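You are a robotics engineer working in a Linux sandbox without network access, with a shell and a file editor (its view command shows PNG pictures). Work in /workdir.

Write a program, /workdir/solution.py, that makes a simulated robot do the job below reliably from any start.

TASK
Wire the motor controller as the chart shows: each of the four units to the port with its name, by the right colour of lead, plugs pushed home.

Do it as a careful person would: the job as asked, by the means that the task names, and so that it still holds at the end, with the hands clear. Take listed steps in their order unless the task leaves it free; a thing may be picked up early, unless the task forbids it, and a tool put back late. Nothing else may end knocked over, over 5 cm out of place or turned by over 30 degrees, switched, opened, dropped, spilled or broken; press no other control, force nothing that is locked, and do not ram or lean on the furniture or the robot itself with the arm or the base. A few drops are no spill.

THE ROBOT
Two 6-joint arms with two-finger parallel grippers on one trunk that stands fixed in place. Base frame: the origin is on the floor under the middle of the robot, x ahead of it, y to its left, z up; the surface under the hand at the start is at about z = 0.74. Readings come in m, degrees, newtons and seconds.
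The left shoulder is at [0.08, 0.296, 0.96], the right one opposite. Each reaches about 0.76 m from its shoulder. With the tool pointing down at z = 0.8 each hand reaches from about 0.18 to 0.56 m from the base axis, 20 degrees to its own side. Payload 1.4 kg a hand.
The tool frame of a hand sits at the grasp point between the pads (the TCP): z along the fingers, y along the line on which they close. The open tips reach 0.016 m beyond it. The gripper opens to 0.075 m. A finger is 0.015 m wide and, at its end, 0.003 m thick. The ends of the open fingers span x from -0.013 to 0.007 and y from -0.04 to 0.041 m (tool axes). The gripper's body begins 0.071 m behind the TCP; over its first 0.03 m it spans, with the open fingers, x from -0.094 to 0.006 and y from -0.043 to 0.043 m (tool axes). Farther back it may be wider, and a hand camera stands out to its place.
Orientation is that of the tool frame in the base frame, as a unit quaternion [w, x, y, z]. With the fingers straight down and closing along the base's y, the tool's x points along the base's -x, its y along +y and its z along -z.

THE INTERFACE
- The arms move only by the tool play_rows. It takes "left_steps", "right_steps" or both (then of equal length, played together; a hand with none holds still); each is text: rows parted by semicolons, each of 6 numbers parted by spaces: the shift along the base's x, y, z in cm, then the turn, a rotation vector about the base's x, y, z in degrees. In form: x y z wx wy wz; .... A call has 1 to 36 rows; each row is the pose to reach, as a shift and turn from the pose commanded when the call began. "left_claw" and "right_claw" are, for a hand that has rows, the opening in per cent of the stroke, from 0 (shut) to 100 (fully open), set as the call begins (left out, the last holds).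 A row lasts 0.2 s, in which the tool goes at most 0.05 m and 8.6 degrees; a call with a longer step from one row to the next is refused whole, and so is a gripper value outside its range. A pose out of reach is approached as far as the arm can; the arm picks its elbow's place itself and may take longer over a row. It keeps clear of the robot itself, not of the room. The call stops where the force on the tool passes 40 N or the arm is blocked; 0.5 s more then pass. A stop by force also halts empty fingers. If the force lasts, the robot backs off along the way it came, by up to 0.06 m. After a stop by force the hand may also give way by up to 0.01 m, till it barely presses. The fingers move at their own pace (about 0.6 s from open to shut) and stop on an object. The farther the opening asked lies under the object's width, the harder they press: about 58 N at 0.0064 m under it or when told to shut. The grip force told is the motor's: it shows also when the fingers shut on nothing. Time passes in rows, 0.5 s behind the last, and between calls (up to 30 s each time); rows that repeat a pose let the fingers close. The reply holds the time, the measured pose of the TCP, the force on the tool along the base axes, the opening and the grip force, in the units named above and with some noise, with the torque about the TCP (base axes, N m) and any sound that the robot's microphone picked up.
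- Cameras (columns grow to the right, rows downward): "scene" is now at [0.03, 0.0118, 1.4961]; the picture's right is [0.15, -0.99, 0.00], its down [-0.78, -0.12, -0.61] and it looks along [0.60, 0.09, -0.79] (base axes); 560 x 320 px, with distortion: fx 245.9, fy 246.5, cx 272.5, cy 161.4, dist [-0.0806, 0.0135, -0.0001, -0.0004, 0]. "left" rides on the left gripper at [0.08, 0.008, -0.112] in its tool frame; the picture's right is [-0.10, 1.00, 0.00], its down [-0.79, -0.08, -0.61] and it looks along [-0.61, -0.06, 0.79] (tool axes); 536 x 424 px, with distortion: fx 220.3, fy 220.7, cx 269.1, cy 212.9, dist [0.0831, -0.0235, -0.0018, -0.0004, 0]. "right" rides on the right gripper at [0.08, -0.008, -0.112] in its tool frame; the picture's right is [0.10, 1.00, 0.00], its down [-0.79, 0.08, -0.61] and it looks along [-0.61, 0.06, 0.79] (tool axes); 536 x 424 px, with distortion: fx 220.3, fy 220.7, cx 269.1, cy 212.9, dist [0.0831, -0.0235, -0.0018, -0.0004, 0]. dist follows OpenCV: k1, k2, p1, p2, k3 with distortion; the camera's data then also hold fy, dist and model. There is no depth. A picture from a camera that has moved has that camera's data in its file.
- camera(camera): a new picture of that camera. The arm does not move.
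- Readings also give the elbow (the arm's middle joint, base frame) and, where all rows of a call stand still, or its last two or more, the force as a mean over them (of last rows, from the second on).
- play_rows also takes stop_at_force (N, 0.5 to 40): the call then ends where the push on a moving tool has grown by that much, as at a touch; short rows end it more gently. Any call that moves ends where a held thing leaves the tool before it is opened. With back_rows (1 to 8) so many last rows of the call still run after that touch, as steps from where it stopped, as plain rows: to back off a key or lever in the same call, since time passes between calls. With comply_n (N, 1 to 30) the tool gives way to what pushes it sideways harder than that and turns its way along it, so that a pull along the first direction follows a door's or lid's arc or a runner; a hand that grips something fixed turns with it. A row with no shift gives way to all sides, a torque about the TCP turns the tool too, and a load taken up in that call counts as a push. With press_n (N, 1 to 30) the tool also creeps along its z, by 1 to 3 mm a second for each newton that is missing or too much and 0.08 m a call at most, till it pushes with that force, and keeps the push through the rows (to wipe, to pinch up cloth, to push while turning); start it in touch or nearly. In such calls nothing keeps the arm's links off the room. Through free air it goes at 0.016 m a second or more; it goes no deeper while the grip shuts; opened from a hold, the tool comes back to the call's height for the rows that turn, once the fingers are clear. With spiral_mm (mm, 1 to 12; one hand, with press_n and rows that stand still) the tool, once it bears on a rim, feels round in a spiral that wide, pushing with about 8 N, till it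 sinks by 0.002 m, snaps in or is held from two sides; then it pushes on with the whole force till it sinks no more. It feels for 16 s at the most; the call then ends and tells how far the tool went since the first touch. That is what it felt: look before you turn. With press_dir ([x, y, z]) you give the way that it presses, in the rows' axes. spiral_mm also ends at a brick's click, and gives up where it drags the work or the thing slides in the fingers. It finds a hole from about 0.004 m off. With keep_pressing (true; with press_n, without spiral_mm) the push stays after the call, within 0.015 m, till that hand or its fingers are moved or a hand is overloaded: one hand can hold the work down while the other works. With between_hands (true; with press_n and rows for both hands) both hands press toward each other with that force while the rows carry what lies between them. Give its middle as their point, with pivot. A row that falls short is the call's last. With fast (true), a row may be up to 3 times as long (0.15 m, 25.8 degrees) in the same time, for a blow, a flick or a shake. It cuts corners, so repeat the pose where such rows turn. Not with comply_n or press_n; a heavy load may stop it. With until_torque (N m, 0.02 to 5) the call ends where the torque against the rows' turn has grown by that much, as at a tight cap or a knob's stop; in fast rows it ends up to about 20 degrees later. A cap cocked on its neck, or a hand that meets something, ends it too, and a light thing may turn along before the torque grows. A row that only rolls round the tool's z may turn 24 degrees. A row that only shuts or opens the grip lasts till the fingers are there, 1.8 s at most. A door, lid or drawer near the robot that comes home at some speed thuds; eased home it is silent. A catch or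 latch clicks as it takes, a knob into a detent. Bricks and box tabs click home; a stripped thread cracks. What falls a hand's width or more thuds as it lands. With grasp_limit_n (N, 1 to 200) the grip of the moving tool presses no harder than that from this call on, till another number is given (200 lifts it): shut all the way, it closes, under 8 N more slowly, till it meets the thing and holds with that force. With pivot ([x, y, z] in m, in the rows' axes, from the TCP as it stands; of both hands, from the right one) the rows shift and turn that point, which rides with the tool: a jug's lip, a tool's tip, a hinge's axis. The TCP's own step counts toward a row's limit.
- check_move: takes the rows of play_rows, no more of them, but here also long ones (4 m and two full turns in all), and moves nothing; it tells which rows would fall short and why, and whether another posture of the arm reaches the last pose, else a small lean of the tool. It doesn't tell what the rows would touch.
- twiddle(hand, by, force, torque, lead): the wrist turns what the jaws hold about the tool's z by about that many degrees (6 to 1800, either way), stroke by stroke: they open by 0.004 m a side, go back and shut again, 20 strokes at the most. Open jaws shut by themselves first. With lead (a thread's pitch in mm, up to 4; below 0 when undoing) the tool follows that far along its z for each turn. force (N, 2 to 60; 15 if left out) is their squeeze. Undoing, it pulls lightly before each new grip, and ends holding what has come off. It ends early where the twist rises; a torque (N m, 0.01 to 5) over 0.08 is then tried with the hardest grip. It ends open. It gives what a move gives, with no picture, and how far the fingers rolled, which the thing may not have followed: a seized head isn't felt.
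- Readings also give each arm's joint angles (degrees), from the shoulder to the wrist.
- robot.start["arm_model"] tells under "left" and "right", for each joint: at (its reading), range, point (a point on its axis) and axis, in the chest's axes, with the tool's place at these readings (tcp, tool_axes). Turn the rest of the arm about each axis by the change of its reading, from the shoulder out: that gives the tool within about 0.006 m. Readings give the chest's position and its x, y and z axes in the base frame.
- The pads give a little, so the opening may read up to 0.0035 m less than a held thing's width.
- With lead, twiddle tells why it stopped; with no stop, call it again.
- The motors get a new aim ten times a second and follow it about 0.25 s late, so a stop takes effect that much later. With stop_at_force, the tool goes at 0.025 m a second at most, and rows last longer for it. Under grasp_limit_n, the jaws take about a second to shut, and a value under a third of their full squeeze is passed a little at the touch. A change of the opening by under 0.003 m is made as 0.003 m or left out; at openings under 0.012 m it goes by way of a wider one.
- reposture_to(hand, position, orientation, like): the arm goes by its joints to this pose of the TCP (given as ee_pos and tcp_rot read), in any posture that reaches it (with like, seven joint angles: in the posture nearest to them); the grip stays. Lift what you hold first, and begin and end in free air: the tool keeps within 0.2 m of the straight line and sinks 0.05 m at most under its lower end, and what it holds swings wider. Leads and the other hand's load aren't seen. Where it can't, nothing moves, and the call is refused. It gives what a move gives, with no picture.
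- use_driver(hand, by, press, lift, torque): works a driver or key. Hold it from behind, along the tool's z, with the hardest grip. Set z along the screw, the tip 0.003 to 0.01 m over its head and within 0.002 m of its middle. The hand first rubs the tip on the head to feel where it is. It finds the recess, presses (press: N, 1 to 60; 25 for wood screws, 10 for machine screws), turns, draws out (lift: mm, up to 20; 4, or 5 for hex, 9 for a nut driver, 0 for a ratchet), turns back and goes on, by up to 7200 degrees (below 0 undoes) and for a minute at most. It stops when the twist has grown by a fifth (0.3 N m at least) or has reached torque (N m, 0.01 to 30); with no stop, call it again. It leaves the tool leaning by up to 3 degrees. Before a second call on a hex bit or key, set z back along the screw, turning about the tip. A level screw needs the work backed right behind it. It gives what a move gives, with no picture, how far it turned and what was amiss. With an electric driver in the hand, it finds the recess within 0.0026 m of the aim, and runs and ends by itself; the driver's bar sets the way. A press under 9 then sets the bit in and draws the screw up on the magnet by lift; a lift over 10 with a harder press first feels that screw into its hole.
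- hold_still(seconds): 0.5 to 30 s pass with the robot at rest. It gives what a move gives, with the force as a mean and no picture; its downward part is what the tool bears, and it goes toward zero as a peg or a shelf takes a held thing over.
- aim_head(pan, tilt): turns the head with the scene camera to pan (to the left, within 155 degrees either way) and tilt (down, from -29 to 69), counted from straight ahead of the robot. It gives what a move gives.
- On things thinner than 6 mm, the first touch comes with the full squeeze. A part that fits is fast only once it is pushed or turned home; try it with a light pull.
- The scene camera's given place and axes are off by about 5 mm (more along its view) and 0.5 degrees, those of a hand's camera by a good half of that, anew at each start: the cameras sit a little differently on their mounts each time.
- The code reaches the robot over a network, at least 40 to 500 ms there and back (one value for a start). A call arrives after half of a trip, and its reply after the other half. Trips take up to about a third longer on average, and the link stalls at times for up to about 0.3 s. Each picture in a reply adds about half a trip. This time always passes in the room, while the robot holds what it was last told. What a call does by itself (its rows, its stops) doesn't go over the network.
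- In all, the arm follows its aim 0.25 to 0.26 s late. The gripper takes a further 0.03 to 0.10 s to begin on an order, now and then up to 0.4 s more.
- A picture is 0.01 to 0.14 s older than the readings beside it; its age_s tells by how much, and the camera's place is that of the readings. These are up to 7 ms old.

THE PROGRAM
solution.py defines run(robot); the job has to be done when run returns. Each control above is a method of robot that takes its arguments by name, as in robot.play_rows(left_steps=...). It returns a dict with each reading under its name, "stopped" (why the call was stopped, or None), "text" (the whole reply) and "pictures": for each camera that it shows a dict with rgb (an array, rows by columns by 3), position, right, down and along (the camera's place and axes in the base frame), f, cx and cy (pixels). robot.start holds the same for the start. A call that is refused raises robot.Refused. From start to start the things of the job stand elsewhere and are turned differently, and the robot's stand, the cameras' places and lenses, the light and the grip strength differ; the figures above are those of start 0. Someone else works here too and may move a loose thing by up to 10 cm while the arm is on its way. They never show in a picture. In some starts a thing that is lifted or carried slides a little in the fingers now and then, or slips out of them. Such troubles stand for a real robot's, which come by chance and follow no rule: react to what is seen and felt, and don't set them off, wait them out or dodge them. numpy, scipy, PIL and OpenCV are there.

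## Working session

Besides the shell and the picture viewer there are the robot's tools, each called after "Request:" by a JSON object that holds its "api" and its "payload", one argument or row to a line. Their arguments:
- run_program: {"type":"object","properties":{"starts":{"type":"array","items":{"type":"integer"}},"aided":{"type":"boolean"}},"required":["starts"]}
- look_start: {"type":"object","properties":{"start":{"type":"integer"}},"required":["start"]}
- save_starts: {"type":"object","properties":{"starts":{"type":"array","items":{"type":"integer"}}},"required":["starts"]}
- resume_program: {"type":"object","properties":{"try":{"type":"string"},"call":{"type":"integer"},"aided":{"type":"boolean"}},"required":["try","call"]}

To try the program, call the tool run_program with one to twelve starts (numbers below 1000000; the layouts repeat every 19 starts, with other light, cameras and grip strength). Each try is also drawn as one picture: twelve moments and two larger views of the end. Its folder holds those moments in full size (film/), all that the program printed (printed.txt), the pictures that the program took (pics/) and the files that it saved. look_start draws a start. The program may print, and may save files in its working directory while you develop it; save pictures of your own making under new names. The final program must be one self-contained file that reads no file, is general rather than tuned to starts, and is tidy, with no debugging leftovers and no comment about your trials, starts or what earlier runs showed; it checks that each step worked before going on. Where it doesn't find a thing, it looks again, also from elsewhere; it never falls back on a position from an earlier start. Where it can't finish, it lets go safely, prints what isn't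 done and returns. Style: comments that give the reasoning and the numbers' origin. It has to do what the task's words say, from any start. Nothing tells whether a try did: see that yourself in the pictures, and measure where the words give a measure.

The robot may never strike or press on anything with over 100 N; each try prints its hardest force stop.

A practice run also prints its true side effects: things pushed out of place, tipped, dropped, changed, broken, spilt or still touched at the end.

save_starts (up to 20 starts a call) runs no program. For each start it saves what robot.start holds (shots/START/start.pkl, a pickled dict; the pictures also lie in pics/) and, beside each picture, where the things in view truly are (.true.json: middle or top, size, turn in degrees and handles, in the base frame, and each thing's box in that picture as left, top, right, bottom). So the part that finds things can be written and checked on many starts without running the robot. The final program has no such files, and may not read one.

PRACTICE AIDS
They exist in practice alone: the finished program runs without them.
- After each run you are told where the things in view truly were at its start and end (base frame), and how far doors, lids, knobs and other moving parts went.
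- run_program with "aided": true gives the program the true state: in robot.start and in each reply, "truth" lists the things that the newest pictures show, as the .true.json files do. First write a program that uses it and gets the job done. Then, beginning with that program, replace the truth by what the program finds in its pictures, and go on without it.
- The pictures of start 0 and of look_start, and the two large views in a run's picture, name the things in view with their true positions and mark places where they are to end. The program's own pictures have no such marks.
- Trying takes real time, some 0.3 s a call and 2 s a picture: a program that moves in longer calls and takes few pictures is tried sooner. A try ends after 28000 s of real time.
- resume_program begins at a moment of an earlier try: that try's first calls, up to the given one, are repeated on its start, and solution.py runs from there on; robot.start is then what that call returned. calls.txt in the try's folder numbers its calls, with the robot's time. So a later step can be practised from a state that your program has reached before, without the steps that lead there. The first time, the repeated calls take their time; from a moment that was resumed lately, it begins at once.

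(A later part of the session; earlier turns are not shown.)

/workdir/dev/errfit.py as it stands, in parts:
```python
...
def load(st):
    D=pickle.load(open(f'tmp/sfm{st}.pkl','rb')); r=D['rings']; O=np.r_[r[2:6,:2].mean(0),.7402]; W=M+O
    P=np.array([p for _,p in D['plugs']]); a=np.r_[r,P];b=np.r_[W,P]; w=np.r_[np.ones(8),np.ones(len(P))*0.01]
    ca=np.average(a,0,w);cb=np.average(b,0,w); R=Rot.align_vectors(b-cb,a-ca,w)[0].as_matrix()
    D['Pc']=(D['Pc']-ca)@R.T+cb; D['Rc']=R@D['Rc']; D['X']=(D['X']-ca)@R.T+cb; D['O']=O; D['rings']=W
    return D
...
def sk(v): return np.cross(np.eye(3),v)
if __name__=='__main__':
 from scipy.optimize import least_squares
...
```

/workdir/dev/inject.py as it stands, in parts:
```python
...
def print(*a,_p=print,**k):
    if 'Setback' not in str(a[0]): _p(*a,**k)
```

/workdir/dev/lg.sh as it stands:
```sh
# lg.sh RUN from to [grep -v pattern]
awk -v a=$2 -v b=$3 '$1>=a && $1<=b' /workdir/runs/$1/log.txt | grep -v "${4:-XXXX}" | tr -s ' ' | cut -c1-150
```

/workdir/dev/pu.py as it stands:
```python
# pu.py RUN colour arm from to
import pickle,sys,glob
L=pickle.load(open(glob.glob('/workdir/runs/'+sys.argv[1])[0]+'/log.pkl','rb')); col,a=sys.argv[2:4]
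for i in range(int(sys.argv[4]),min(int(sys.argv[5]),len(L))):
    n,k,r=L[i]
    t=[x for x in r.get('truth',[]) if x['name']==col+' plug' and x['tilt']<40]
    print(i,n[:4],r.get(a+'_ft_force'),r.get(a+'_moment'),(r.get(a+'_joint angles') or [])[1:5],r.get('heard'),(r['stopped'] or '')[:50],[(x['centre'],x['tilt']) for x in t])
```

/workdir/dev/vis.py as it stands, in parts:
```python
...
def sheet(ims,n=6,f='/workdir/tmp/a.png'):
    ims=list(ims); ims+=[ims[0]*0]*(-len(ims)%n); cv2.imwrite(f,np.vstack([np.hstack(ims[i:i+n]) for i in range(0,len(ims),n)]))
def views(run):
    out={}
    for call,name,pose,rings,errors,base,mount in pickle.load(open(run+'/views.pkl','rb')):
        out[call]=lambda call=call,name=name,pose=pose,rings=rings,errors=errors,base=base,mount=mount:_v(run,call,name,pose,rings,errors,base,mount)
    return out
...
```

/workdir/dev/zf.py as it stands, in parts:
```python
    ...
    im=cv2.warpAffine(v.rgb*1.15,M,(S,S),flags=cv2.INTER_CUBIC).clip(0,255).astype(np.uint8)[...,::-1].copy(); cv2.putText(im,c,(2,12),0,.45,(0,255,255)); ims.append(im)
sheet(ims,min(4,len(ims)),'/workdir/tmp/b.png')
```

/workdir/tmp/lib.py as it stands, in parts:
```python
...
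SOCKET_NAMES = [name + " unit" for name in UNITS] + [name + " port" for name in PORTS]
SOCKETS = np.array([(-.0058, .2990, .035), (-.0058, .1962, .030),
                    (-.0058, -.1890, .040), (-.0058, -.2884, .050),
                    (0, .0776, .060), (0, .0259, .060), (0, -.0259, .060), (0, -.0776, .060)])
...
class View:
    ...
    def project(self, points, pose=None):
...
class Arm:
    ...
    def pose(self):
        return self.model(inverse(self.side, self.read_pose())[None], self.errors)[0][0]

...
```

```bash
cd /workdir/dev && cat ../src/a_geom.py; sh lg.sh 059_start93 280 310; cat t_seat2.py; cat vis.py; ls ../runs/059_start93/pics | wc -l; for r in ../runs/04[0-9]_* ../runs/05*; do echo -n "$(basename $r):$(ls $r/pics 2>/dev/null| wc -l) "; done
```

```text
"""Wire four units to their ports on the motor controller, as the chart shows.

The head camera finds the row of boxes and reads the chart. As the hands lie some degrees from
where they are read, each arm then calibrates itself on the sockets' rings. Lead by lead, each plug
is taken from the table, stood upright, aimed with both hand cameras, felt into its socket and
pushed till it snaps. A plug that lies badly is first laid down elsewhere, or drawn into the open
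by its cable. Every turn begins with a fresh look, so what has slipped or been moved is found again.

Lengths are in m and angles in degrees; a pose is a 4 x 4 matrix. Unless said otherwise, places are
in the bench frame: on the table under the middle of the four ports, x away from the robot, z up.
"""
from collections import Counter, defaultdict, namedtuple
from contextlib import suppress
from functools import lru_cache
from itertools import chain, islice, permutations, product

import cv2
import numpy as np
from numpy.linalg import inv, norm
from scipy.optimize import least_squares
from scipy.sparse.csgraph import dijkstra
from scipy.spatial import cKDTree
from scipy.spatial.transform import Rotation

# ------------------------------------------------------------------------------------- the parts
# The boxes are screwed down as one rigid row. Its dimensions, and the plug's, were triangulated
# from hand camera pictures; where the row stands is found anew each time.
UNITS = ("LAMP", "KEYS", "WHEEL", "PEDAL")      # names from left to right, on bench and chart alike
PORTS = ("PEDAL", "LAMP", "WHEEL", "KEYS")
SOCKET_NAMES = [name + " unit" for name in UNITS] + [name + " port" for name in PORTS]
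SOCKETS = np.array([(-.0058, .2990, .035), (-.0058, .1962, .030),
                    (-.0058, -.1890, .040), (-.0058, -.2884, .050),
                    (0, .0776, .060), (0, .0259, .060), (0, -.0259, .060), (0, -.0776, .060)])
BOXES = np.array([[(-.045, .269, 0), (.065, .329, .035)],       # two opposite corners: LAMP
                  [(-.045, .157, 0), (.065, .235, .030)],       # KEYS
                  [(-.045, -.218, 0), (.065, -.160, .040)],     # WHEEL
                  [(-.045, -.320, 0), (.065, -.256, .050)],     # PEDAL
                  [(-.045, -.120, 0), (.065, .120, .060)]])     # controller
BOX_REDS = (1.1, .65, .25, .25, .3)             # their red channel, as a share of the table's
BLUE_BOX = UNITS.index("WHEEL")                 # nothing blue shows on it
FITTINGS = np.array([[(.015, .163, .030), (.060, .229, .036)],      # keys and display
                     [(.022, -.211, .040), (.066, -.167, .058)],    # wheel
                     [(.030, .285, .035), (.090, .385, .110)],      # lamp on its neck
                     [(.035, -.120, .060), (.065, .120, .068)]])    # cooling fins
TABS = np.array([[(-.067, y - .011, 0), (-.045, y + .011, .005)] for y in BOXES[:, :, 1].mean(1)])
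SEATED = SOCKETS[:, None] + [(-.008, -.008, 0), (.008, .008, .05)]  # what a plugged-in plug fills
BACKDROP = np.array([(.15, -.6, 0), (.5, .6, .3)])                  # the chart stands in here
TABLE = np.array([(-9, -9, -9), (9, 9, 0)])
TABLE_Z = .74                                   # in the base frame, as the task gives it
# A plug's body is a rounded square bar; its frame lies mid-body, with z toward the pin.
PLUG_RADIUS, PLUG_HALF, PIN_TIP = .007, .0133, .0233
CABLE_LENGTH = .49
SHUT_HAND = np.array([(0, -.2, 1), (-1.1, 1, 1), (1.1, 1, 1)])  # what it hides from its own camera
HUES = {"red": 0, "yellow": 24, "green": 67, "blue": 110}       # OpenCV's scale, 0 to 180

X, Y, Z = np.eye(3)


class Trouble(Exception):
    """A step did not work out."""


# -------------------------------------------------------------------------------------- geometry
def frame(place=(0, 0, 0), turn=(0, 0, 0)):
    """The pose, or stack of poses, with this origin and rotation vector."""
    turn = np.radians(turn)
    pose = np.zeros(turn.shape[:-1] + (4, 4))
    pose[..., :3, :3] = Rotation.from_rotvec(turn).as_matrix()
    pose[..., :3, 3] = place
    pose[..., 3, 3] = 1
    return pose


def apply(pose, points):
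    return np.asarray(points) @ pose[:3, :3].T + pose[:3, 3]


def unit(vector):
    return vector / norm(vector, axis=-1, keepdims=True)


def heading(vector):
    return np.degrees(np.arctan2(vector[1], vector[0]))


def angle(a, b):
    return np.degrees(np.arccos(np.clip(unit(a) @ unit(b), -1, 1)))


def gap(start, end):
    """The shift and the turn that lead from one pose to another, as six numbers."""
    turn = Rotation.from_matrix(end[:3, :3] @ start[:3, :3].T).as_rotvec()
    return np.r_[end[:3, 3] - start[:3, 3], np.degrees(turn)]


def moved(pose, step):
    """The pose after a shift (three numbers), or after a shift and a turn (six)."""
    step = np.r_[step, 0, 0, 0]
    result = frame(turn=step[3:6]) @ pose
    result[:3, 3] = pose[:3, 3] + step[:3]
    return result


def tool_pose(place, yaw, lean, roll=0):
    """Fingers down, then leaning toward the heading yaw and, by roll, to the left of it."""
    return frame(place, yaw * Z) @ frame(turn=roll * X) @ frame(turn=(180 - lean) * Y)


def lying_plug(place, yaw):
    """A level plug whose pin points toward the heading yaw."""
    return frame(place, yaw * Z) @ frame(turn=90 * Y)


def propped(plug, pitch):
    """The plug with its rear end raised by so many degrees, and its lower end on the table."""
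    height = PLUG_RADIUS + PLUG_HALF * np.sin(np.radians(abs(pitch)))
    return lying_plug((*plug[:2, 3], height), heading(plug[:3, 2])) @ frame(turn=pitch * Y)


def grid(*axes):
    return np.stack(np.meshgrid(*axes, indexing="ij"), -1)


def inside(box, points, grow=0):
    return np.all((points > box[0] - grow) & (points < box[1] + grow), -1)


def corners(box, grow=0):
    return grid(*np.transpose([box[0] - grow, box[1] + grow])).reshape(-1, 3)


# ------------------------------------------------------------------------------------ kinematics
# Link lengths and joint ranges as in robot.start["arm_model"], without its fixed third joint.
UPPER_ARM, FOREARM, WRIST, CRANK = .264, .2522, .074, 13.76
FLANGE_TO_TCP = np.array([.044, 0, .1666])
JOINT_LOW = np.array([-148, -88, 35, -88, 2, -118])     # 8 mm short of full stretch
JOINT_HIGH = np.array([173, 118, 175, 88, 178, 118])
TRUNK = np.array([(-.2, -.4, 0), (.155, .4, .91)])      # the robot keeps its hands out of this


def shoulder(side):
    return np.array([.06, .3 * side, .96])


def forward(side, joints):
    """TCP poses (base frame) for rows of joint angles, and the lever of the hand's weight about
    each joint."""
    links = (shoulder(side), .02 * X, UPPER_ARM * Z, FOREARM * Z, WRIST * Z, 0 * Z)
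    axes = (-side * Z, Y, Y, Y, -side * X, -side * Z)
    pose, hinges = np.eye(4), []
    for link, axis, turn in zip(links, axes, (joints - (0, 0, CRANK, -CRANK, 90, 0)).T):
        pose = pose @ frame(link, np.outer(turn, axis))
        hinges.append((pose[:, :3, 3], pose[:, :3, :3] @ axis))
    weight_at = pose[:, :3, 3] + .05 * pose[:, :3, 2]
    levers = [np.cross(weight_at - point, axis)[:, 2] for point, axis in hinges]
    return pose @ frame(FLANGE_TO_TCP), np.transpose(levers)


def inverse(side, pose):
    """Joint angles for a TCP pose (base frame); out of reach, the elbow comes out stretched."""
    flange = apply(pose, -FLANGE_TO_TCP) - shoulder(side)
    swing = np.arctan2(flange[1], flange[0])
    ahead = np.array([np.cos(swing), np.sin(swing), 0])
    tool_x, tool_y, tool_z = pose[:3, :3].T
    pitch = np.arctan2(tool_z @ ahead, tool_z[2]) % (2 * np.pi)
    aside = np.arcsin(np.clip(tool_z[1] * ahead[0] - tool_z[0] * ahead[1], -1, 1))
    out, up = flange @ ahead - .02 - WRIST * np.sin(pitch), flange[2] - WRIST * np.cos(pitch)
    cosine = (out ** 2 + up ** 2 - UPPER_ARM ** 2 - FOREARM ** 2) / (2 * UPPER_ARM * FOREARM)
    bend = np.arccos(np.clip(cosine, -1, 1))
    lift = np.arctan2(out, up) - np.arctan2(FOREARM * np.sin(bend),
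                                            UPPER_ARM + FOREARM * np.cos(bend))
    elbow = bend + np.radians(CRANK)
    unrolled_x = ahead * np.cos(pitch) - Z * np.sin(pitch)
    roll = np.arctan2(unrolled_x @ tool_y, unrolled_x @ tool_x)
    return np.degrees([-side * swing, lift, elbow, pitch - lift - elbow,
                       np.pi / 2 + side * aside, side * roll])


def slopes(function, at, step=1e-3):
    """A function's value and its Jacobian, by differences."""
    value = function(at)
    return value, np.stack([(function(at + d) - value) / step for d in np.eye(len(at)) * step], -1)


282 yaw 27 27 post [ 20. 5.2 211.9] az -27 el -45.6
284 ring [[-0.1, -0.0], [0.0, 0.1]]
284 fit [ 0. -1.6 1. ] [-0.5 0. ] [0.62] TRUE [-3. 4. 1.] tilt 1
284 fit [ 0.3 -0.3 0.2] [-0.1 -0. ] [0.6 0.88] TRUE [-3. 4. 1.] tilt 1
284 fit [0. 0. 0.2] [-0.1 -1.6] [0.6 0.88] TRUE [-3. 4. 1.] tilt 1
296 look l [] [0. 0. 0.] [0. 0. 0.]
296 fit [-0.1 -0. 1.9] [ 0. -0.] [0.92] TRUE [-5. 4. 0.] tilt 1
296 depth 5.1 0.92
296 tap 0.7 0 [0.9 0.1 0.7] [-2.8 1.6 -8.1] sunk 5.1
298 ! play_rows None snap
300 PUSH 17 [-10.4 1. -24.7] [-3. 0. 21.]
302 look l [] [0. 0. 0.] [0. 0. 0.]
302 fit [ 0.6 -0. 0.5] [ 0. -0.] [0.76] TRUE [-5. 4. -0.] tilt 2
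302 depth 8.5 0.76
303 look r [] [0. 0. 0.] [0. 0. 0.]
303 fit [-0. -0.2 2.6] [0. 0.] [0.6] TRUE [-4. 4. 2.] tilt 2
303 depth 10.6 0.6
310 survey r(-201,-266,-85) r(-230,265,90) b(-196,231,91) ev 2:0.48 6:0.50
310 == blue KEYS unit
from vis import *
for g in sys.argv[1:]:
  H=Counter(); byrun=[]; bysock={}
  for run in sorted(glob.glob('/workdir/runs/'+g)):
    L=pickle.load(open(run+'/log.pkl','rb')); lines=[l.split() for l in open(run+'/log.txt')]; B=pickle.load(open(run+'/views.pkl','rb'))[0][5]; s=''
    for w in lines:
        if len(w)>1 and w[1]=='==': col=w[2]; k=SOCKET_NAMES.index(w[3]+' '+w[4])
        if len(w)>1 and w[1]=='PUSH':
            c=int(w[0]); seq=[]
            for i in range(c,len(L)):
                for t in L[i][2].get('truth',[]):
                    if t['name']==col+' plug' and norm((apply(B,t['centre'])-SOCKETS[k])[:2])<.025 and L[i][0]=='camera':
                        e=(round((t['centre'][2]-.74-SOCKETS[k,2])*1000),t['tilt'])
                        if not seq or seq[-1]!=e: seq.append(e)
            if seq: H[seq[-1]]+=1; s+=' %d@%s:'%(k,w[2])+'>'.join('%d/%d'%(e[0]-15,e[1]) for e in (seq if len(seq)<3 else [seq[0],seq[-1]]))
    print(run[-7:],s)
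  print(sorted(H.items()))
import sys,pickle,json,glob; sys.path[:0]=['/workdir/tmp']
from lib import *
def pic(f):
    p=json.load(open(f[:-3]+'json')); p['rgb']=cv2.imread(f)[...,::-1]; return p
def crop(v,plug,edges=(),half=28,S=280,img=None):
    c=v.project(plug[:3,3])[0]; k=S/2/half; M=np.array([[k,0,S/2-k*c[0]],[0,k,S/2-k*c[1]]])
    im=cv2.warpAffine(v.rgb if img is None else np.dstack([img]*3),M,(S,S),flags=cv2.INTER_CUBIC).clip(0,255).astype(np.uint8)[...,::-1].copy()
    for u in v.project(np.r_[apply(plug,outline_points(v,plug)[0]),[apply(plug,PIN_TIP*Z)]]): cv2.circle(im,tuple(np.int32(M@np.r_[u,1])),1,(255,255,255),-1)
    for u in edges: cv2.circle(im,tuple(np.int32(M@np.r_[u,1])),1,(255,0,255),-1)
    for u in v.project(SOCKETS).clip(-999,999): cv2.drawMarker(im,tuple(np.int32(M@np.r_[u,1])),(255,255,0),0,8)
    return im
def sheet(ims,n=6,f='/workdir/tmp/a.png'):
    ims=list(ims); ims+=[ims[0]*0]*(-len(ims)%n); cv2.imwrite(f,np.vstack([np.hstack(ims[i:i+n]) for i in range(0,len(ims),n)]))
def views(run):
    out={}
    for call,name,pose,rings,errors,base,mount in pickle.load(open(run+'/views.pkl','rb')):
        out[call]=lambda call=call,name=name,pose=pose,rings=rings,errors=errors,base=base,mount=mount:_v(run,call,name,pose,rings,errors,base,mount)
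    return out
def _v(run,call,name,pose,rings,errors,base,mount):
    v=View(pic(picfile(run,call))); v.pose=pose; v.rings=rings; v.name=name; v.call=call
    a=Arm.__new__(Arm); a.name=name; a.side=1 if name=='left' else -1; a.errors=errors; a.base=base; a.mount=mount; v.arm=a
    return v

import functools
@functools.lru_cache
def picmap(run):
    L=pickle.load(open(run+'/log.pkl','rb')); calls=[i for i,(n,k,r) in enumerate(L) if n=='camera']
    F=sorted(glob.glob(run+'/pics/*.png'),key=lambda f:int(f.split('/')[-1].split('_')[0])); F=[f for f in F if '/000_' not in f]
    return dict(zip(calls,F[-len(calls):]))
def picfile(run,call): return picmap(run)[call]
def job_at(run,call):
    """The job as it was at the last checkpoint <= call, with the readings of that call."""
    import base64,zlib
    C=pickle.load(open(run+'/ck.pkl','rb')); L=pickle.load(open(run+'/log.pkl','rb')); R={}
    for x in L[:call+1]: R.update(x[2])
    class Rb: start=R; Refused=KeyError
    return restore(Rb,base64.b64encode(zlib.compress(C[max(k for k in C if k<=call)])))
def unraw(r):
    v=View({**r['meta'],'rgb':cv2.imdecode(np.frombuffer(r['png'],np.uint8),1)[...,::-1]}); v.truth=r['truth']; v.call=r['call']
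    if 'v' in r: _,v.name,v.pose,v.rings,v.errors,v.base,v.mount=r['v']; v.hand=v.pose@inv(v.mount)
    else: v.pose=r['base']@v.pose; v.base=r['base']
    return v
def sweeps(g='*'):
    for f in sorted(glob.glob('/workdir/data/%s.pkl'%g)): yield from pickle.load(open(f,'rb'))[0]
def heads(g='*'):
    for f in sorted(glob.glob('/workdir/data/%s.pkl'%g)): yield from pickle.load(open(f,'rb'))[1]
BGR=dict(red=(0,0,255),yellow=(0,190,230),green=(0,170,0),blue=(255,80,0))
class Plot:
    """top view over front view, k px per m"""
    def __init__(s,name,k=800):
        s.k=k; s.im=np.full((int(.58*k),int(.94*k),3),255,np.uint8); cv2.putText(s.im,name,(2,12),0,.45,(0,0,0)); s.im[-1]=0; s.im[:,-1]=0
        for b in (*BOXES,*FITTINGS):
            for a,c in zip(s.uv(b[0]),s.uv(b[1])): cv2.rectangle(s.im,a,c,(170,170,170))
    def uv(s,p): return (int((.47-p[1])*s.k),int((.15-p[0])*s.k)),(int((.47-p[1])*s.k),int((.57-p[2])*s.k))
    def dots(s,P,c,r=1):
        for p in P:
            for u in s.uv(p): cv2.circle(s.im,u,r,BGR.get(c,c),-1 if r<3 else 1)
def aims(g='*'):
    for f in sorted(glob.glob('/workdir/data/aim/%s.pkl'%g)): yield from pickle.load(open(f,'rb'))
230
040_start29:18 041_start46:16 042_start57:238 042_start58:230 042_start59:230 042_start60:240 042_start61:528 042_start62:284 042_start63:240 042_start64:244 042_start65:230 042_start66:276 043_start50:72 044_start67:266 044_start68:216 044_start69:214 044_start70:258 044_start71:212 044_start72:258 044_start73:278 044_start74:298 044_start75:394 044_start80:316 045_start71:6 046_start74:4 047_start71:24 048_start120:394 048_start121:266 048_start122:214 048_start123:258 048_start124:266 048_start125:226 048_start126:214 048_start127:262 048_start128:216 048_start129:348 049_start124:180 050_start124:6 051_start124:8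 052_start74:0 053_start61:0 054_start50:0 055_start41:0 056_start74:2 057_start61:2 058_start50:2 059_start76:238 059_start77:230 059_start78:230 059_start79:232 059_start81:328 059_start82:418 059_start86:240 059_start92:682 059_start93:230 059_start94:280 
```

```bash
cd /workdir/dev && cat > zs.py <<'E'
# zs.py GLOB... : for each PUSH the crops (aim own, aim helper, tap helper, seat own, seat helper)
from vis import *
def pushes(g):
  for run in sorted(glob.glob('/workdir/runs/'+g)):
    lines=[l.split() for l in open(run+'/log.txt')]
    for w in lines:
        if len(w)<2: continue
        if w[1]=='==': col=w[2]; k=SOCKET_NAMES.index(w[3]+' '+w[4])
        if w[1]=='grasp': arm=w[2]
        if w[1]=='ring': ring=int(w[0])
        if w[1]=='yaw': yaw=float(w[2])
        if w[1]=='tap': tap=int(w[0])
        if w[1]=='PUSH': yield dict(run=run,col=col,k=k,arm=arm,ring=ring,tap=tap,push=int(w[0]),force=w[2],yaw=yaw)
def cr(v,k,half=.022,S=150):
    u=v.project(SOCKETS[k])[0]; kk=S/2/(half/norm(v.pose[:3,3]-SOCKETS[k])*220)
    M=np.array([[kk,0,S/2-kk*u[0]],[0,kk,S*.55-kk*u[1]]])
    im=cv2.warpAffine(v.rgb*1.3,M,(S,S),flags=cv2.INTER_CUBIC).clip(0,255).astype(np.uint8)[...,::-1].copy(); cv2.putText(im,'%s %d'%(v.name[0],v.call),(2,12),0,.4,(0,255,255)); return im
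if __name__=='__main__':
    ims=[]
    for p in pushes(sys.argv[1]):
        V=views(p['run']); after=sorted(c for c in V if c>p['push'])[:2]
        vs=[V[c]() for c in after]; vs.sort(key=lambda v:v.name!=p['arm'])
        ims+=[cr(v,p['k']) for v in [V[p['ring']-1](),V[p['ring']](),V[p['tap']]()]+vs]
    sheet(ims,10,'/workdir/tmp/b.png')
E
python zs.py 059_start93
```

```text
(no output)
```

View /workdir/tmp/b.png

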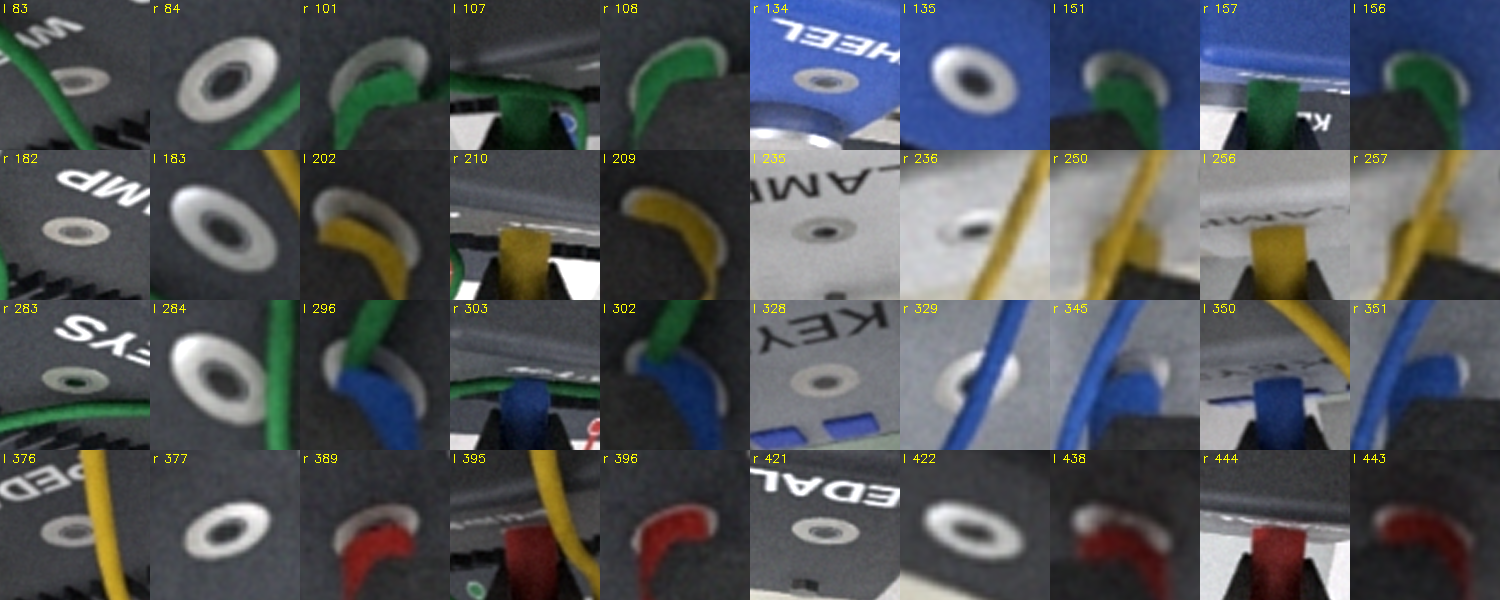

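```bash
cd /workdir/dev && cat > t_seat3.py <<'E'
from zs import *
for g in sys.argv[1:]:
  last=None
  for p in pushes(g):
    lines=[l.split() for l in open(p['run']+'/log.txt')]
    V={c:n for c,n,*_ in pickle.load(open(p['run']+'/views.pkl','rb'))}
    d={V[int(w[0])]==p['arm']:w[2:4] for w in lines if len(w)>2 and w[1]=='depth' and p['push']<int(w[0])<=p['push']+3}
    if p['run']!=last: print('\n'+p['run'][-7:],end=' '); last=p['run']
    print('%d:%s(%s)/%s'%(p['k'],*d.get(False,'--'),d.get(True,'-')[0]),end=' ')
E
python t_seat3.py '059*' '044*' '042*'; echo; python t_seat2.py '059*'
```

```text
start76 6:10.4(1.0)/10.2 2:10.3(0.88)/10.7 5:10.6(0.95)/9.9 0:10.6(1.0)/10.1 7:10.4(1.0)/10.4 1:10.7(1.0)/10.0 4:10.3(1.0)/9.8 3:9.8(1.0)/10.1 
start77 6:10.0(0.92)/10.1 2:10.4(0.88)/9.3 5:10.6(1.0)/9.7 0:10.8(0.89)/10.3 1:9.5(1.0)/9.3 7:10.0(0.92)/9.7 4:10.6(1.0)/10.7 3:10.2(1.0)/10.2 
start78 6:10.1(0.92)/9.6 2:9.3(0.78)/10.0 5:11.3(0.76)/10.0 0:10.9(1.0)/10.1 7:9.9(0.96)/10.3 1:10.4(0.82)/10.5 4:10.7(0.88)/10.6 3:9.7(1.0)/10.1 
start79 2:4.4(0.64)/9.9 5:8.8(0.64)/9.6 0:10.4(1.0)/9.6 7:8.8(1.0)/10.3 1:10.3(0.96)/10.2 4:10.6(0.67)/10.6 3:6.6(0.93)/10.6 
start81 6:9.7(0.83)/10.1 2:8.2(0.94)/10.4 5:10.9(1.0)/10.0 0:10.4(0.96)/9.3 7:11.5(0.71)/9.7 1:10.9(0.95)/9.9 4:10.4(0.83)/9.8 3:-(-)/- 3:10.1(0.88)/9.8 
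start82 6:9.7(1.0)/10.1 2:7.4(0.89)/10.4 5:11.5(0.92)/9.8 0:10.6(1.0)/9.5 1:10.2(0.79)/9.5 7:10.8(1.0)/10.0 4:10.7(0.84)/10.5 3:6.5(0.64)/9.9 
start86 6:10.1(0.84)/10.5 2:11.7(0.35)/9.6 5:10.8(0.92)/10.0 0:10.4(0.96)/10.6 1:9.6(0.95)/9.9 7:11.4(0.88)/9.4 3:10.3(1.0)/9.9 4:11.4(1.0)/10.6 
start92 6:9.7(0.92)/10.0 2:9.2(0.88)/9.4 5:8.7(0.44)/9.4 0:10.2(1.0)/10.7 7:10.0(0.92)/10.0 4:9.4(0.91)/8.4 3:10.7(1.0)/10.6 1:-(-)/- 1:8.6(0.71)/10.3 
start93 6:9.9(0.72)/9.9 2:9.3(0.83)/9.8 5:10.7(0.86)/10.2 0:10.4(0.89)/10.6 7:8.5(0.76)/10.6 1:12.0(0.37)/10.2 4:10.0(1.0)/10.8 3:10.0(1.0)/11.1 
start94 6:9.9(0.92)/9.7 2:9.7(0.76)/9.4 5:11.0(0.88)/10.2 0:10.2(1.0)/10.1 7:10.8(0.88)/10.4 1:10.0(0.91)/10.3 3:10.1(1.0)/10.1 4:9.8(0.87)/5.5 
start67 6:-(-)/10.3 2:11.4(0.45)/- 5:10.7(0.77)/- 0:-(-)/10.5 1:-(-)/10.0 7:9.9(0.94)/- 3:10.1(1.0)/- 4:10.9(0.92)/- 
start68 6:-(-)/8.5 2:9.3(0.96)/- 5:10.0(0.65)/- 0:-(-)/10.7 1:-(-)/9.6 7:-(-)/10.0 4:-(-)/10.6 3:8.8(1.0)/- 
start69 6:-(-)/9.3 2:9.7(0.78)/- 5:10.0(0.88)/- 0:-(-)/9.0 7:10.9(0.84)/- 1:-(-)/9.6 4:-(-)/9.9 3:9.8(1.0)/- 
start70 6:-(-)/9.0 2:9.4(1.0)/- 5:10.5(0.83)/- 0:-(-)/9.6 7:10.0(1.0)/- 1:-(-)/10.1 4:-(-)/10.2 3:9.8(0.93)/- 
start71 6:-(-)/8.9 2:9.2(1.0)/- 0:-(-)/9.6 1:-(-)/9.3 7:9.6(0.92)/- 4:-(-)/8.9 3:10.7(0.94)/- 
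start72 6:-(-)/8.9 2:10.2(0.86)/- 5:10.4(0.92)/- 0:-(-)/10.4 1:-(-)/10.0 7:10.5(0.84)/- 4:-(-)/10.1 3:10.6(0.94)/- 
start73 6:-(-)/9.4 2:9.1(0.92)/- 5:9.5(0.72)/- 0:-(-)/9.9 1:-(-)/9.7 7:9.1(0.88)/- 4:10.0(0.92)/5.3 3:9.5(1.0)/- 
start74 6:-(-)/- 2:10.1(0.64)/- 5:10.4(0.91)/- 0:-(-)/10.0 7:10.4(0.91)/- 1:-(-)/9.9 4:-(-)/10.6 3:8.9(1.0)/- 6:-(-)/10.0 
start75 6:-(-)/9.8 2:9.9(1.0)/- 5:10.4(0.92)/- 0:-(-)/10.3 7:10.7(0.91)/- 1:-(-)/10.2 4:-(-)/10.6 3:10.9(0.88)/- 
start80 6:-(-)/9.5 2:10.1(0.74)/- 5:10.4(1.0)/- 0:-(-)/11.4 1:-(-)/10.5 7:9.1(0.48)/- 4:10.3(0.88)/5.5 3:10.3(0.77)/- 
start57 6:10.0(0.92)/- 2:10.2(0.88)/- 5:10.6(0.88)/- 0:9.9(1.0)/- 7:10.9(0.96)/- 1:10.0(1.0)/- 4:9.9(0.86)/- 3:10.8(0.93)/- 
start58 6:9.8(0.92)/- 2:9.1(0.96)/- 5:10.5(0.96)/- 0:10.5(1.0)/- 1:10.1(1.0)/- 7:10.4(0.92)/- 4:9.9(0.9)/- 3:9.9(0.92)/- 
start59 6:9.7(0.89)/- 2:8.3(0.81)/- 5:10.2(0.8)/- 0:9.4(1.0)/- 7:9.3(0.9)/- 1:9.6(0.83)/- 3:10.7(1.0)/- 4:10.3(1.0)/- 
start60 6:10.1(0.96)/- 2:5.1(0.88)/- 5:10.8(0.96)/- 0:10.6(1.0)/- 7:9.1(1.0)/- 1:9.8(0.96)/- 4:9.6(0.86)/- 3:7.7(0.89)/- 
start61 6:9.9(0.68)/- 2:9.7(1.0)/- 5:10.6(0.96)/- 0:-(-)/- 0:10.6(1.0)/- 1:10.0(1.0)/- 4:10.3(1.0)/- 3:9.9(1.0)/- 7:10.5(0.87)/- 
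start62 6:9.8(0.75)/- 2:9.5(1.0)/- 5:10.0(0.84)/- 0:11.0(1.0)/- 7:10.7(0.84)/- 1:9.4(1.0)/- 3:9.7(1.0)/- 4:10.4(0.83)/- 
start63 6:10.5(0.96)/- 2:6.7(0.8)/- 5:10.3(1.0)/- 0:10.7(1.0)/- 1:10.8(0.84)/- 7:8.4(1.0)/- 4:10.7(0.92)/- 3:7.4(0.85)/- 
start64 6:10.0(0.92)/- 2:8.9(0.89)/- 5:10.4(1.0)/- 0:10.2(1.0)/- 1:10.6(0.74)/- 7:11.5(0.85)/- 4:9.9(0.96)/- 3:9.1(1.0)/- 
start65 6:9.9(0.92)/- 2:8.9(0.84)/- 5:10.7(1.0)/- 0:10.2(1.0)/- 1:9.2(1.0)/- 7:11.3(1.0)/- 4:10.0(1.0)/- 3:10.2(0.94)/- 
start66 6:10.1(0.92)/- 2:9.6(0.85)/- 5:9.6(1.0)/- 0:10.5(1.0)/- 7:10.0(0.91)/- 1:10.7(1.0)/- 4:9.9(0.96)/- 3:8.4(0.86)/- 
start76  6@17:0/1 2@13:0/1 5@17:0/1 0@17:0/1 7@17:0/1>0/0 1@17:0/1>0/0 4@17:0/1>0/0 3@13:0/0
start77  6@17:0/1 2@13:0/1 5@17:0/1 0@13:0/1 1@13:0/2>0/0 7@17:0/1 4@13:0/1>0/0 3@13:0/1
start78  6@17:0/1 2@13:0/1>0/0 5@17:0/0>0/1 0@13:0/1 7@17:0/0 1@13:1/2 4@17:0/2>0/1 3@13:0/0
start79  2@13:0/1>0/1 5@17:0/2>0/2 0@13:0/1 7@17:1/2>1/1 1@13:0/1 4@17:0/2>0/0 3@13:0/1
start81  6@13:1/2>1/1 2@13:0/1>0/1 5@17:0/1>0/1 0@13:0/0 7@13:0/1 1@13:0/1>0/1 4@17:0/2>0/1 3@23:42/1>1/2 3@13:1/3>1/2
start82  6@13:0/1 2@13:0/0 5@17:0/0>0/1 0@13:1/2>1/1 1@13:1/2>1/1 7@17:0/0 4@13:0/1>0/0 3@13:0/1
start86  6@13:0/1>0/1 2@13:0/1 5@13:0/1>0/1 0@13:1/2>1/2 1@17:0/1 7@13:0/1 3@13:0/1 4@13:0/1
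start92  6@17:0/1>0/1 2@13:0/1>0/0 5@17:0/1 0@13:0/1 7@13:1/2>1/1 4@13:0/2>0/1 3@13:0/2 1@23:34/11>0/1 1@17:0/1
start93  6@17:0/2>0/1 2@13:0/1 5@17:0/1>0/1 0@17:0/2>0/0 7@17:1/2>3/4 1@13:0/2>0/1 4@17:0/1>0/0 3@13:0/1
start94  6@13:0/1 2@13:0/0 5@17:0/1>0/1 0@13:0/1>0/0 7@13:0/2>0/0 1@13:0/2>0/1 3@13:1/2>1/1 4@13:0/1
[((15, 0), 20), ((15, 1), 48), ((15, 2), 2), ((16, 1), 6), ((16, 2), 4), ((18, 4), 1)]
```

```bash
cd /workdir/dev && python pu.py 059_start93 blue right 296 330 | awk '{print $1,$2,$(NF-3),$(NF-2),$(NF-1),$NF}' | head -40; python zs.py 059_start79
```

```text
296 came [([0.533, -0.068, 0.82], 1)]
297 play [([0.533, -0.068, 0.818], 1)]
298 play [([0.533, -0.068, 0.817], 1)]
299 play [([0.533, -0.068, 0.816], 1)]
300 play [([0.533, -0.068, 0.816], 1)]
301 play [([0.534, -0.068, 0.816], 2)]
302 came [([0.534, -0.068, 0.816], 2)]
303 came [([0.534, -0.068, 0.816], 2)]
304 play [([0.534, -0.068, 0.817], 4)]
305 play [([0.534, -0.068, 0.817], 4)]
306 play [([0.534, -0.068, 0.817], 4)]
307 play [([0.534, -0.068, 0.817], 4)]
308 play [([0.534, -0.068, 0.817], 4)]
309 aim_ [([0.534, -0.068, 0.817], 4)]
310 came [([0.534, -0.068, 0.817], 4)]
311 play [([0.534, -0.068, 0.817], 4)]
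312 came [([0.534, -0.068, 0.817], 4)]
313 play [([0.534, -0.068, 0.817], 4)]
314 came [([0.534, -0.068, 0.817], 4)]
315 play [([0.534, -0.068, 0.817], 4)]
316 came [([0.534, -0.068, 0.817], 4)]
317 play [([0.534, -0.068, 0.817], 4)]
318 play [([0.534, -0.068, 0.817], 4)]
319 play [([0.534, -0.068, 0.817], 4)]
320 came [([0.534, -0.068, 0.817], 4)]
321 play [([0.534, -0.068, 0.817], 4)]
322 came [([0.534, -0.068, 0.817], 4)]
323 play [([0.534, -0.068, 0.817], 4)]
324 play [([0.534, -0.068, 0.817], 4)]
325 play ([0.534, -0.068, 0.817], 4)]
326 play ([0.534, -0.068, 0.817], 4)]
327 play ([0.534, -0.068, 0.817], 4)]
328 came ([0.534, -0.068, 0.817], 4)]
329 came ([0.534, -0.068, 0.817], 4)]
```

```bash
cd /workdir/dev && cat > zs2.py <<'E'
from zs import *
ims=[]
for g in sys.argv[1:]:
  for p in pushes(g):
    if int(p['force'])<23 or not glob.glob(p['run']+'/pics/*'): continue
    V=views(p['run']); print(p['run'][-11:],p['col'],p['k'],p['arm'],p['push'])
    ims+=[cr(v,p['k'],.035,250) for v in [V[p['ring']-1](),V[p['ring']](),V[p['tap']]()]]
sheet(ims,6,'/workdir/tmp/b.png')
E
python zs2.py '059*' '044*' '042*'
```

```text
059_start81 red 3 right 536
059_start92 blue 1 left 982
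044_start74 green 6 left 99
044_start74 green 2 right 250
042_start61 yellow 0 left 251
042_start61 blue 7 left 853
042_start64 yellow 5 right 205
042_start65 red 4 left 366
042_start66 red 3 right 481
```

View /workdir/tmp/b.png

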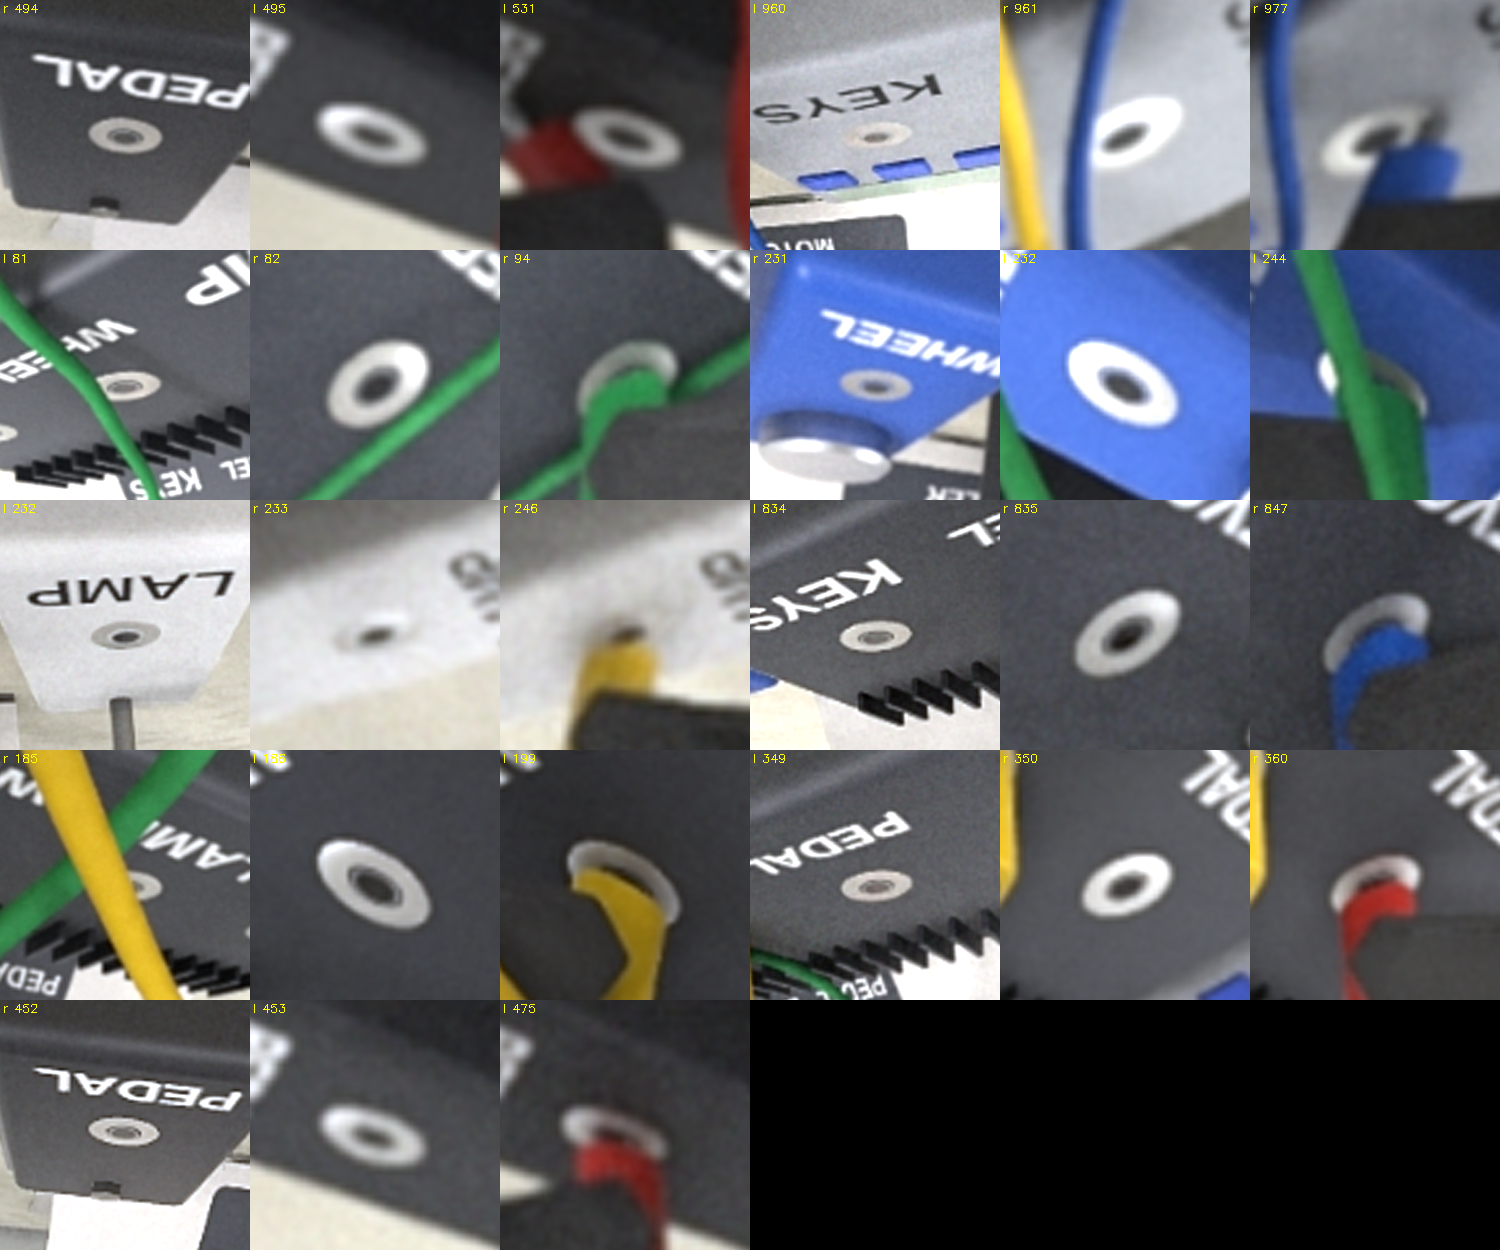

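```bash
cd /workdir/dev && sh lg.sh 059_start81 480 545 'look'; python pu.py 059_start81 red right 494 537 | awk '{print $1,$2,$3,$4,$5,$(NF-3),$(NF-2),$(NF-1),$NF}'; sh lg.sh 059_start92 945 985 'look'; python pu.py 059_start92 blue left 959 983 | awk '{print $1,$2,$3,$4,$5,$(NF-3),$(NF-2),$(NF-1),$NF}'
```

```text
483 lie -0.2 [1.0, 1.0] TRUE [-6. -7. 1.] tilt 90
486 near 0.02 [-0. -1.2 1.4] 0.0 0.81 TRUE [-7. -6. 1.] tilt 90
488 near 0 [-0. -1.2 0.2] 1.6 0.55 TRUE [-6. -6. 2.] tilt 99
488 down [-0.2 0.8 -0.4]
489 held 0.0132 [1.2 0. 9.4] az 0 el 32.2
493 yaw 3 3 post [ 2.9 -91.1 202.7] az -36 el -45.5
495 ring [[0.0, -0.0], [-0.1, 0.0]]
495 fit [ 0. -1.4 3. ] [-0.5 0. ] [0.79] TRUE [-5. -6. -0.] tilt 10
495 fit [-0.9 -0. -0.1] [-0.2 -0. ] [0.81 0.89] TRUE [-4. -6. -0.] tilt 10
495 fit [ 0.7 -0. 0.5] [-0.2 -5.1] [0.83 0.85] TRUE [-5. -6. 0.] tilt 10
507 fit [-3.3 0. -0.8] [-0. -0.] [0.93] TRUE [-2. -5. 0.] tilt 22
507 depth 2.4 0.93
507 tap 0.7 0 [0.6 0.5 0.5] [-0.2 2.2 -5.1] sunk 2.4
519 fit [-6.6 0. -1.3] [-0. -0.] [0.57] TRUE [-1. -6. -2.] tilt 33
519 depth 1.9 0.57
519 tap 0.7 1.5 [1.9 0.8 3. ] [-0.9 2. -7.3] sunk 1.9
531 fit [-1.5 0. -3.1] [-0. 0.] [0.5] TRUE [-10. -7. -6.] tilt 44
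531 depth 0.1 0.5
531 tap 0.7 -1.5 [ 2. -1.3 1.2] [ -3.6 -0.3 -10.7] sunk 0.1
536 PUSH 23 [-10.6 -1. -25.1] [ 7. 1. 19.]
538 TROUBLE the plug does not snap into the PEDAL unit
542 lay [-250. -125. 8.] az -95 el 0.0 0.015
494 came None None [] ([0.529, -0.278, 0.845], 10)]
495 came None None [] ([0.529, -0.278, 0.845], 10)]
496 play [1.7, 0.3, -2.6] ([0.535, -0.279, 0.86], 10)]
497 play [0.0, 0.4, -2.2] ([0.536, -0.279, 0.861], 10)]
498 play [4.0, 1.9, -1.5] ([0.515, -0.281, 0.835], 14)]
499 play [-1.8, -0.4, -1.2] ([0.54, -0.28, 0.819], 13)]
500 play [0.7, -0.6, 3.0] ([0.539, -0.28, 0.815], 14)]
501 play [3.7, -0.5, -0.9] ([0.539, -0.277, 0.814], 13)]
502 play [3.1, 0.2, -2.5] ([0.529, -0.279, 0.814], 13)]
503 play [-4.0, -0.3, 9.7] ([0.528, -0.279, 0.814], 14)]
504 play [-0.4, 0.3, 7.8] ([0.529, -0.279, 0.813], 22)]
505 play [-3.5, -0.8, 5.5] ([0.528, -0.279, 0.813], 22)]
506 play [-4.3, -0.5, 11.0] ([0.528, -0.279, 0.813], 22)]
507 came None None [] ([0.528, -0.279, 0.813], 22)]
508 play [2.0, 0.4, -2.7] ([0.528, -0.278, 0.813], 23)]
509 play [0.3, -0.2, -3.5] ([0.525, -0.278, 0.813], 24)]
510 play [-1.3, 0.7, -1.1] ([0.526, -0.28, 0.816], 24)]
511 play [-2.6, -0.4, 0.4] ([0.529, -0.28, 0.818], 23)]
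512 play [2.1, 0.8, -1.1] ([0.525, -0.279, 0.814], 24)]
513 play [-1.6, -0.4, -1.4] ([0.526, -0.279, 0.815], 23)]
514 play [-2.1, 0.4, 1.0] ([0.528, -0.278, 0.818], 23)]
515 play [-4.9, 0.0, 7.8] ([0.527, -0.279, 0.813], 23)]
516 play [2.6, 0.6, 4.0] ([0.527, -0.279, 0.811], 32)]
517 play [-2.9, -1.4, 4.2] ([0.526, -0.279, 0.811], 33)]
518 play [-2.3, 0.0, 11.6] ([0.526, -0.279, 0.811], 33)]
519 came None None [] ([0.526, -0.279, 0.811], 33)]
520 play [-0.3, -1.1, -2.0] ([0.529, -0.279, 0.814], 33)]
521 play [-0.8, -0.8, -3.6] ([0.529, -0.279, 0.816], 33)]
522 play [3.2, 0.4, -2.5] ([0.527, -0.282, 0.819], 33)]
523 play [-1.3, 0.7, -0.3] ([0.524, -0.282, 0.817], 34)]
524 play [-1.1, 0.3, 2.7] ([0.525, -0.282, 0.816], 34)]
525 play [-3.7, 0.1, 1.1] ([0.525, -0.281, 0.816], 33)]
526 play [-1.0, 0.4, 0.9] ([0.527, -0.281, 0.817], 33)]
527 play [-3.0, 0.3, 6.3] ([0.523, -0.281, 0.811], 34)]
528 play [1.2, 0.8, 4.5] [([0.533, 0.088, 0.815], 1)]
529 play [-1.3, -0.8, 4.3] [([0.533, 0.088, 0.815], 1)]
530 play [-1.0, -0.7, 10.3] [([0.533, 0.088, 0.815], 1)]
531 came None None [] [([0.533, 0.088, 0.815], 1)]
532 play [1.2, 0.2, 12.7] [([0.533, 0.088, 0.815], 1)]
533 play [5.3, 0.3, 13.8] [([0.533, 0.088, 0.815], 1)]
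534 play [3.8, -0.4, 11.8] [([0.533, 0.088, 0.815], 1)]
535 play [4.0, 0.0, 19.0] [([0.533, 0.088, 0.815], 1)]
536 play [6.8, 0.9, 19.4] [([0.533, 0.088, 0.815], 1)]
945 see [-162.6 223.2 7.1] az 137 el -0.1 [1.]
946 grasp left plug [-159.8 218.7 17.5] az 123 el -60.0
950 lie -0.2 [1.0, 0.97] TRUE [11. -4. -0.] tilt 90
952 near 0.02 [-0. -0.2 -0.3] 0.6 0.81 TRUE [11. -4. -0.] tilt 90
954 near 0 [-0. 2.7 2.9] 7.4 0.76 TRUE [10. -4. 2.] tilt 99
954 down [ 2.8 -0.2 0.2]
955 held 0.014 [ 0.4 0. 11.5] az 0 el 28.0
959 yaw -11 -11 post [ 32.1 49.7 183.7] az 35 el -45.3
961 ring [[0.1, -0.0], [0.1, 0.1]]
961 fit [-0. 0.4 3.1] [-0.2 -0. ] [0.76] TRUE [10. -6. 1.] tilt 9
961 fit [2. 0.2 0.1] [-0.1 -0. ] [0.74 0.43] TRUE [ 8. -5. 1.] tilt 9
961 fit [ 0. 0. -0.5] [-0.1 -8.6] [0.77 0.39] TRUE [ 8. -5. 0.] tilt 9
977 fit [ 2.2 -0. -5.5] [ 0. -0.] [0.32] TRUE [ 8. -5. -4.] tilt 23
977 depth -2.3 0.32
977 tap 0.7 0 [1.2 0. 0.4] [ 0.3 0.6 -6.2] sunk None
982 PUSH 23 [ -4.7 -0.1 -19.6] [ 4. 0. 19.]
984 TROUBLE the plug does not snap into the KEYS unit
959 play [-3.1, -0.1, 2.4] ([0.533, -0.068, 0.816], 0)]
960 came None None [] ([0.533, -0.068, 0.816], 0)]
961 came None None [] ([0.533, -0.068, 0.816], 0)]
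962 play [0.0, 0.2, -2.9] ([0.533, -0.068, 0.816], 0)]
963 play [3.3, -0.9, -2.4] ([0.533, -0.068, 0.816], 0)]
964 play [4.4, -0.4, -2.9] ([0.533, -0.068, 0.816], 0)]
965 play [-2.2, 0.0, 0.9] ([0.533, -0.068, 0.816], 0)]
966 play [0.7, -0.8, -0.1] ([0.533, -0.068, 0.816], 0)]
967 play [-1.2, -0.4, 1.0] ([0.533, -0.068, 0.816], 0)]
968 play [1.1, -1.4, -3.0] ([0.533, -0.068, 0.816], 0)]
969 play [-0.3, -1.0, -2.6] ([0.533, -0.068, 0.816], 0)]
970 play [1.0, -0.2, 0.4] ([0.533, -0.068, 0.816], 0)]
971 play [-1.1, 1.1, 0.1] ([0.533, -0.068, 0.816], 0)]
972 play [-0.4, 0.6, -3.1] ([0.533, -0.068, 0.816], 0)]
973 play [-2.9, -0.2, 7.5] ([0.533, -0.068, 0.816], 0)]
974 play [3.2, -0.7, 5.5] ([0.533, -0.068, 0.816], 0)]
975 play [-3.4, -0.7, 5.1] ([0.533, -0.068, 0.816], 0)]
976 play [-3.3, -0.1, 11.1] ([0.533, -0.068, 0.816], 0)]
977 came None None [] ([0.533, -0.068, 0.816], 0)]
978 play [-1.7, -0.7, 16.7] ([0.533, -0.068, 0.816], 0)]
979 play [1.8, -0.6, 17.5] ([0.533, -0.068, 0.816], 0)]
980 play [2.3, -0.5, 13.1] ([0.533, -0.068, 0.816], 0)]
981 play [4.6, 0.0, 17.7] ([0.533, -0.068, 0.816], 0)]
982 play [3.5, 0.1, 18.8] ([0.533, -0.068, 0.816], 0)]
```

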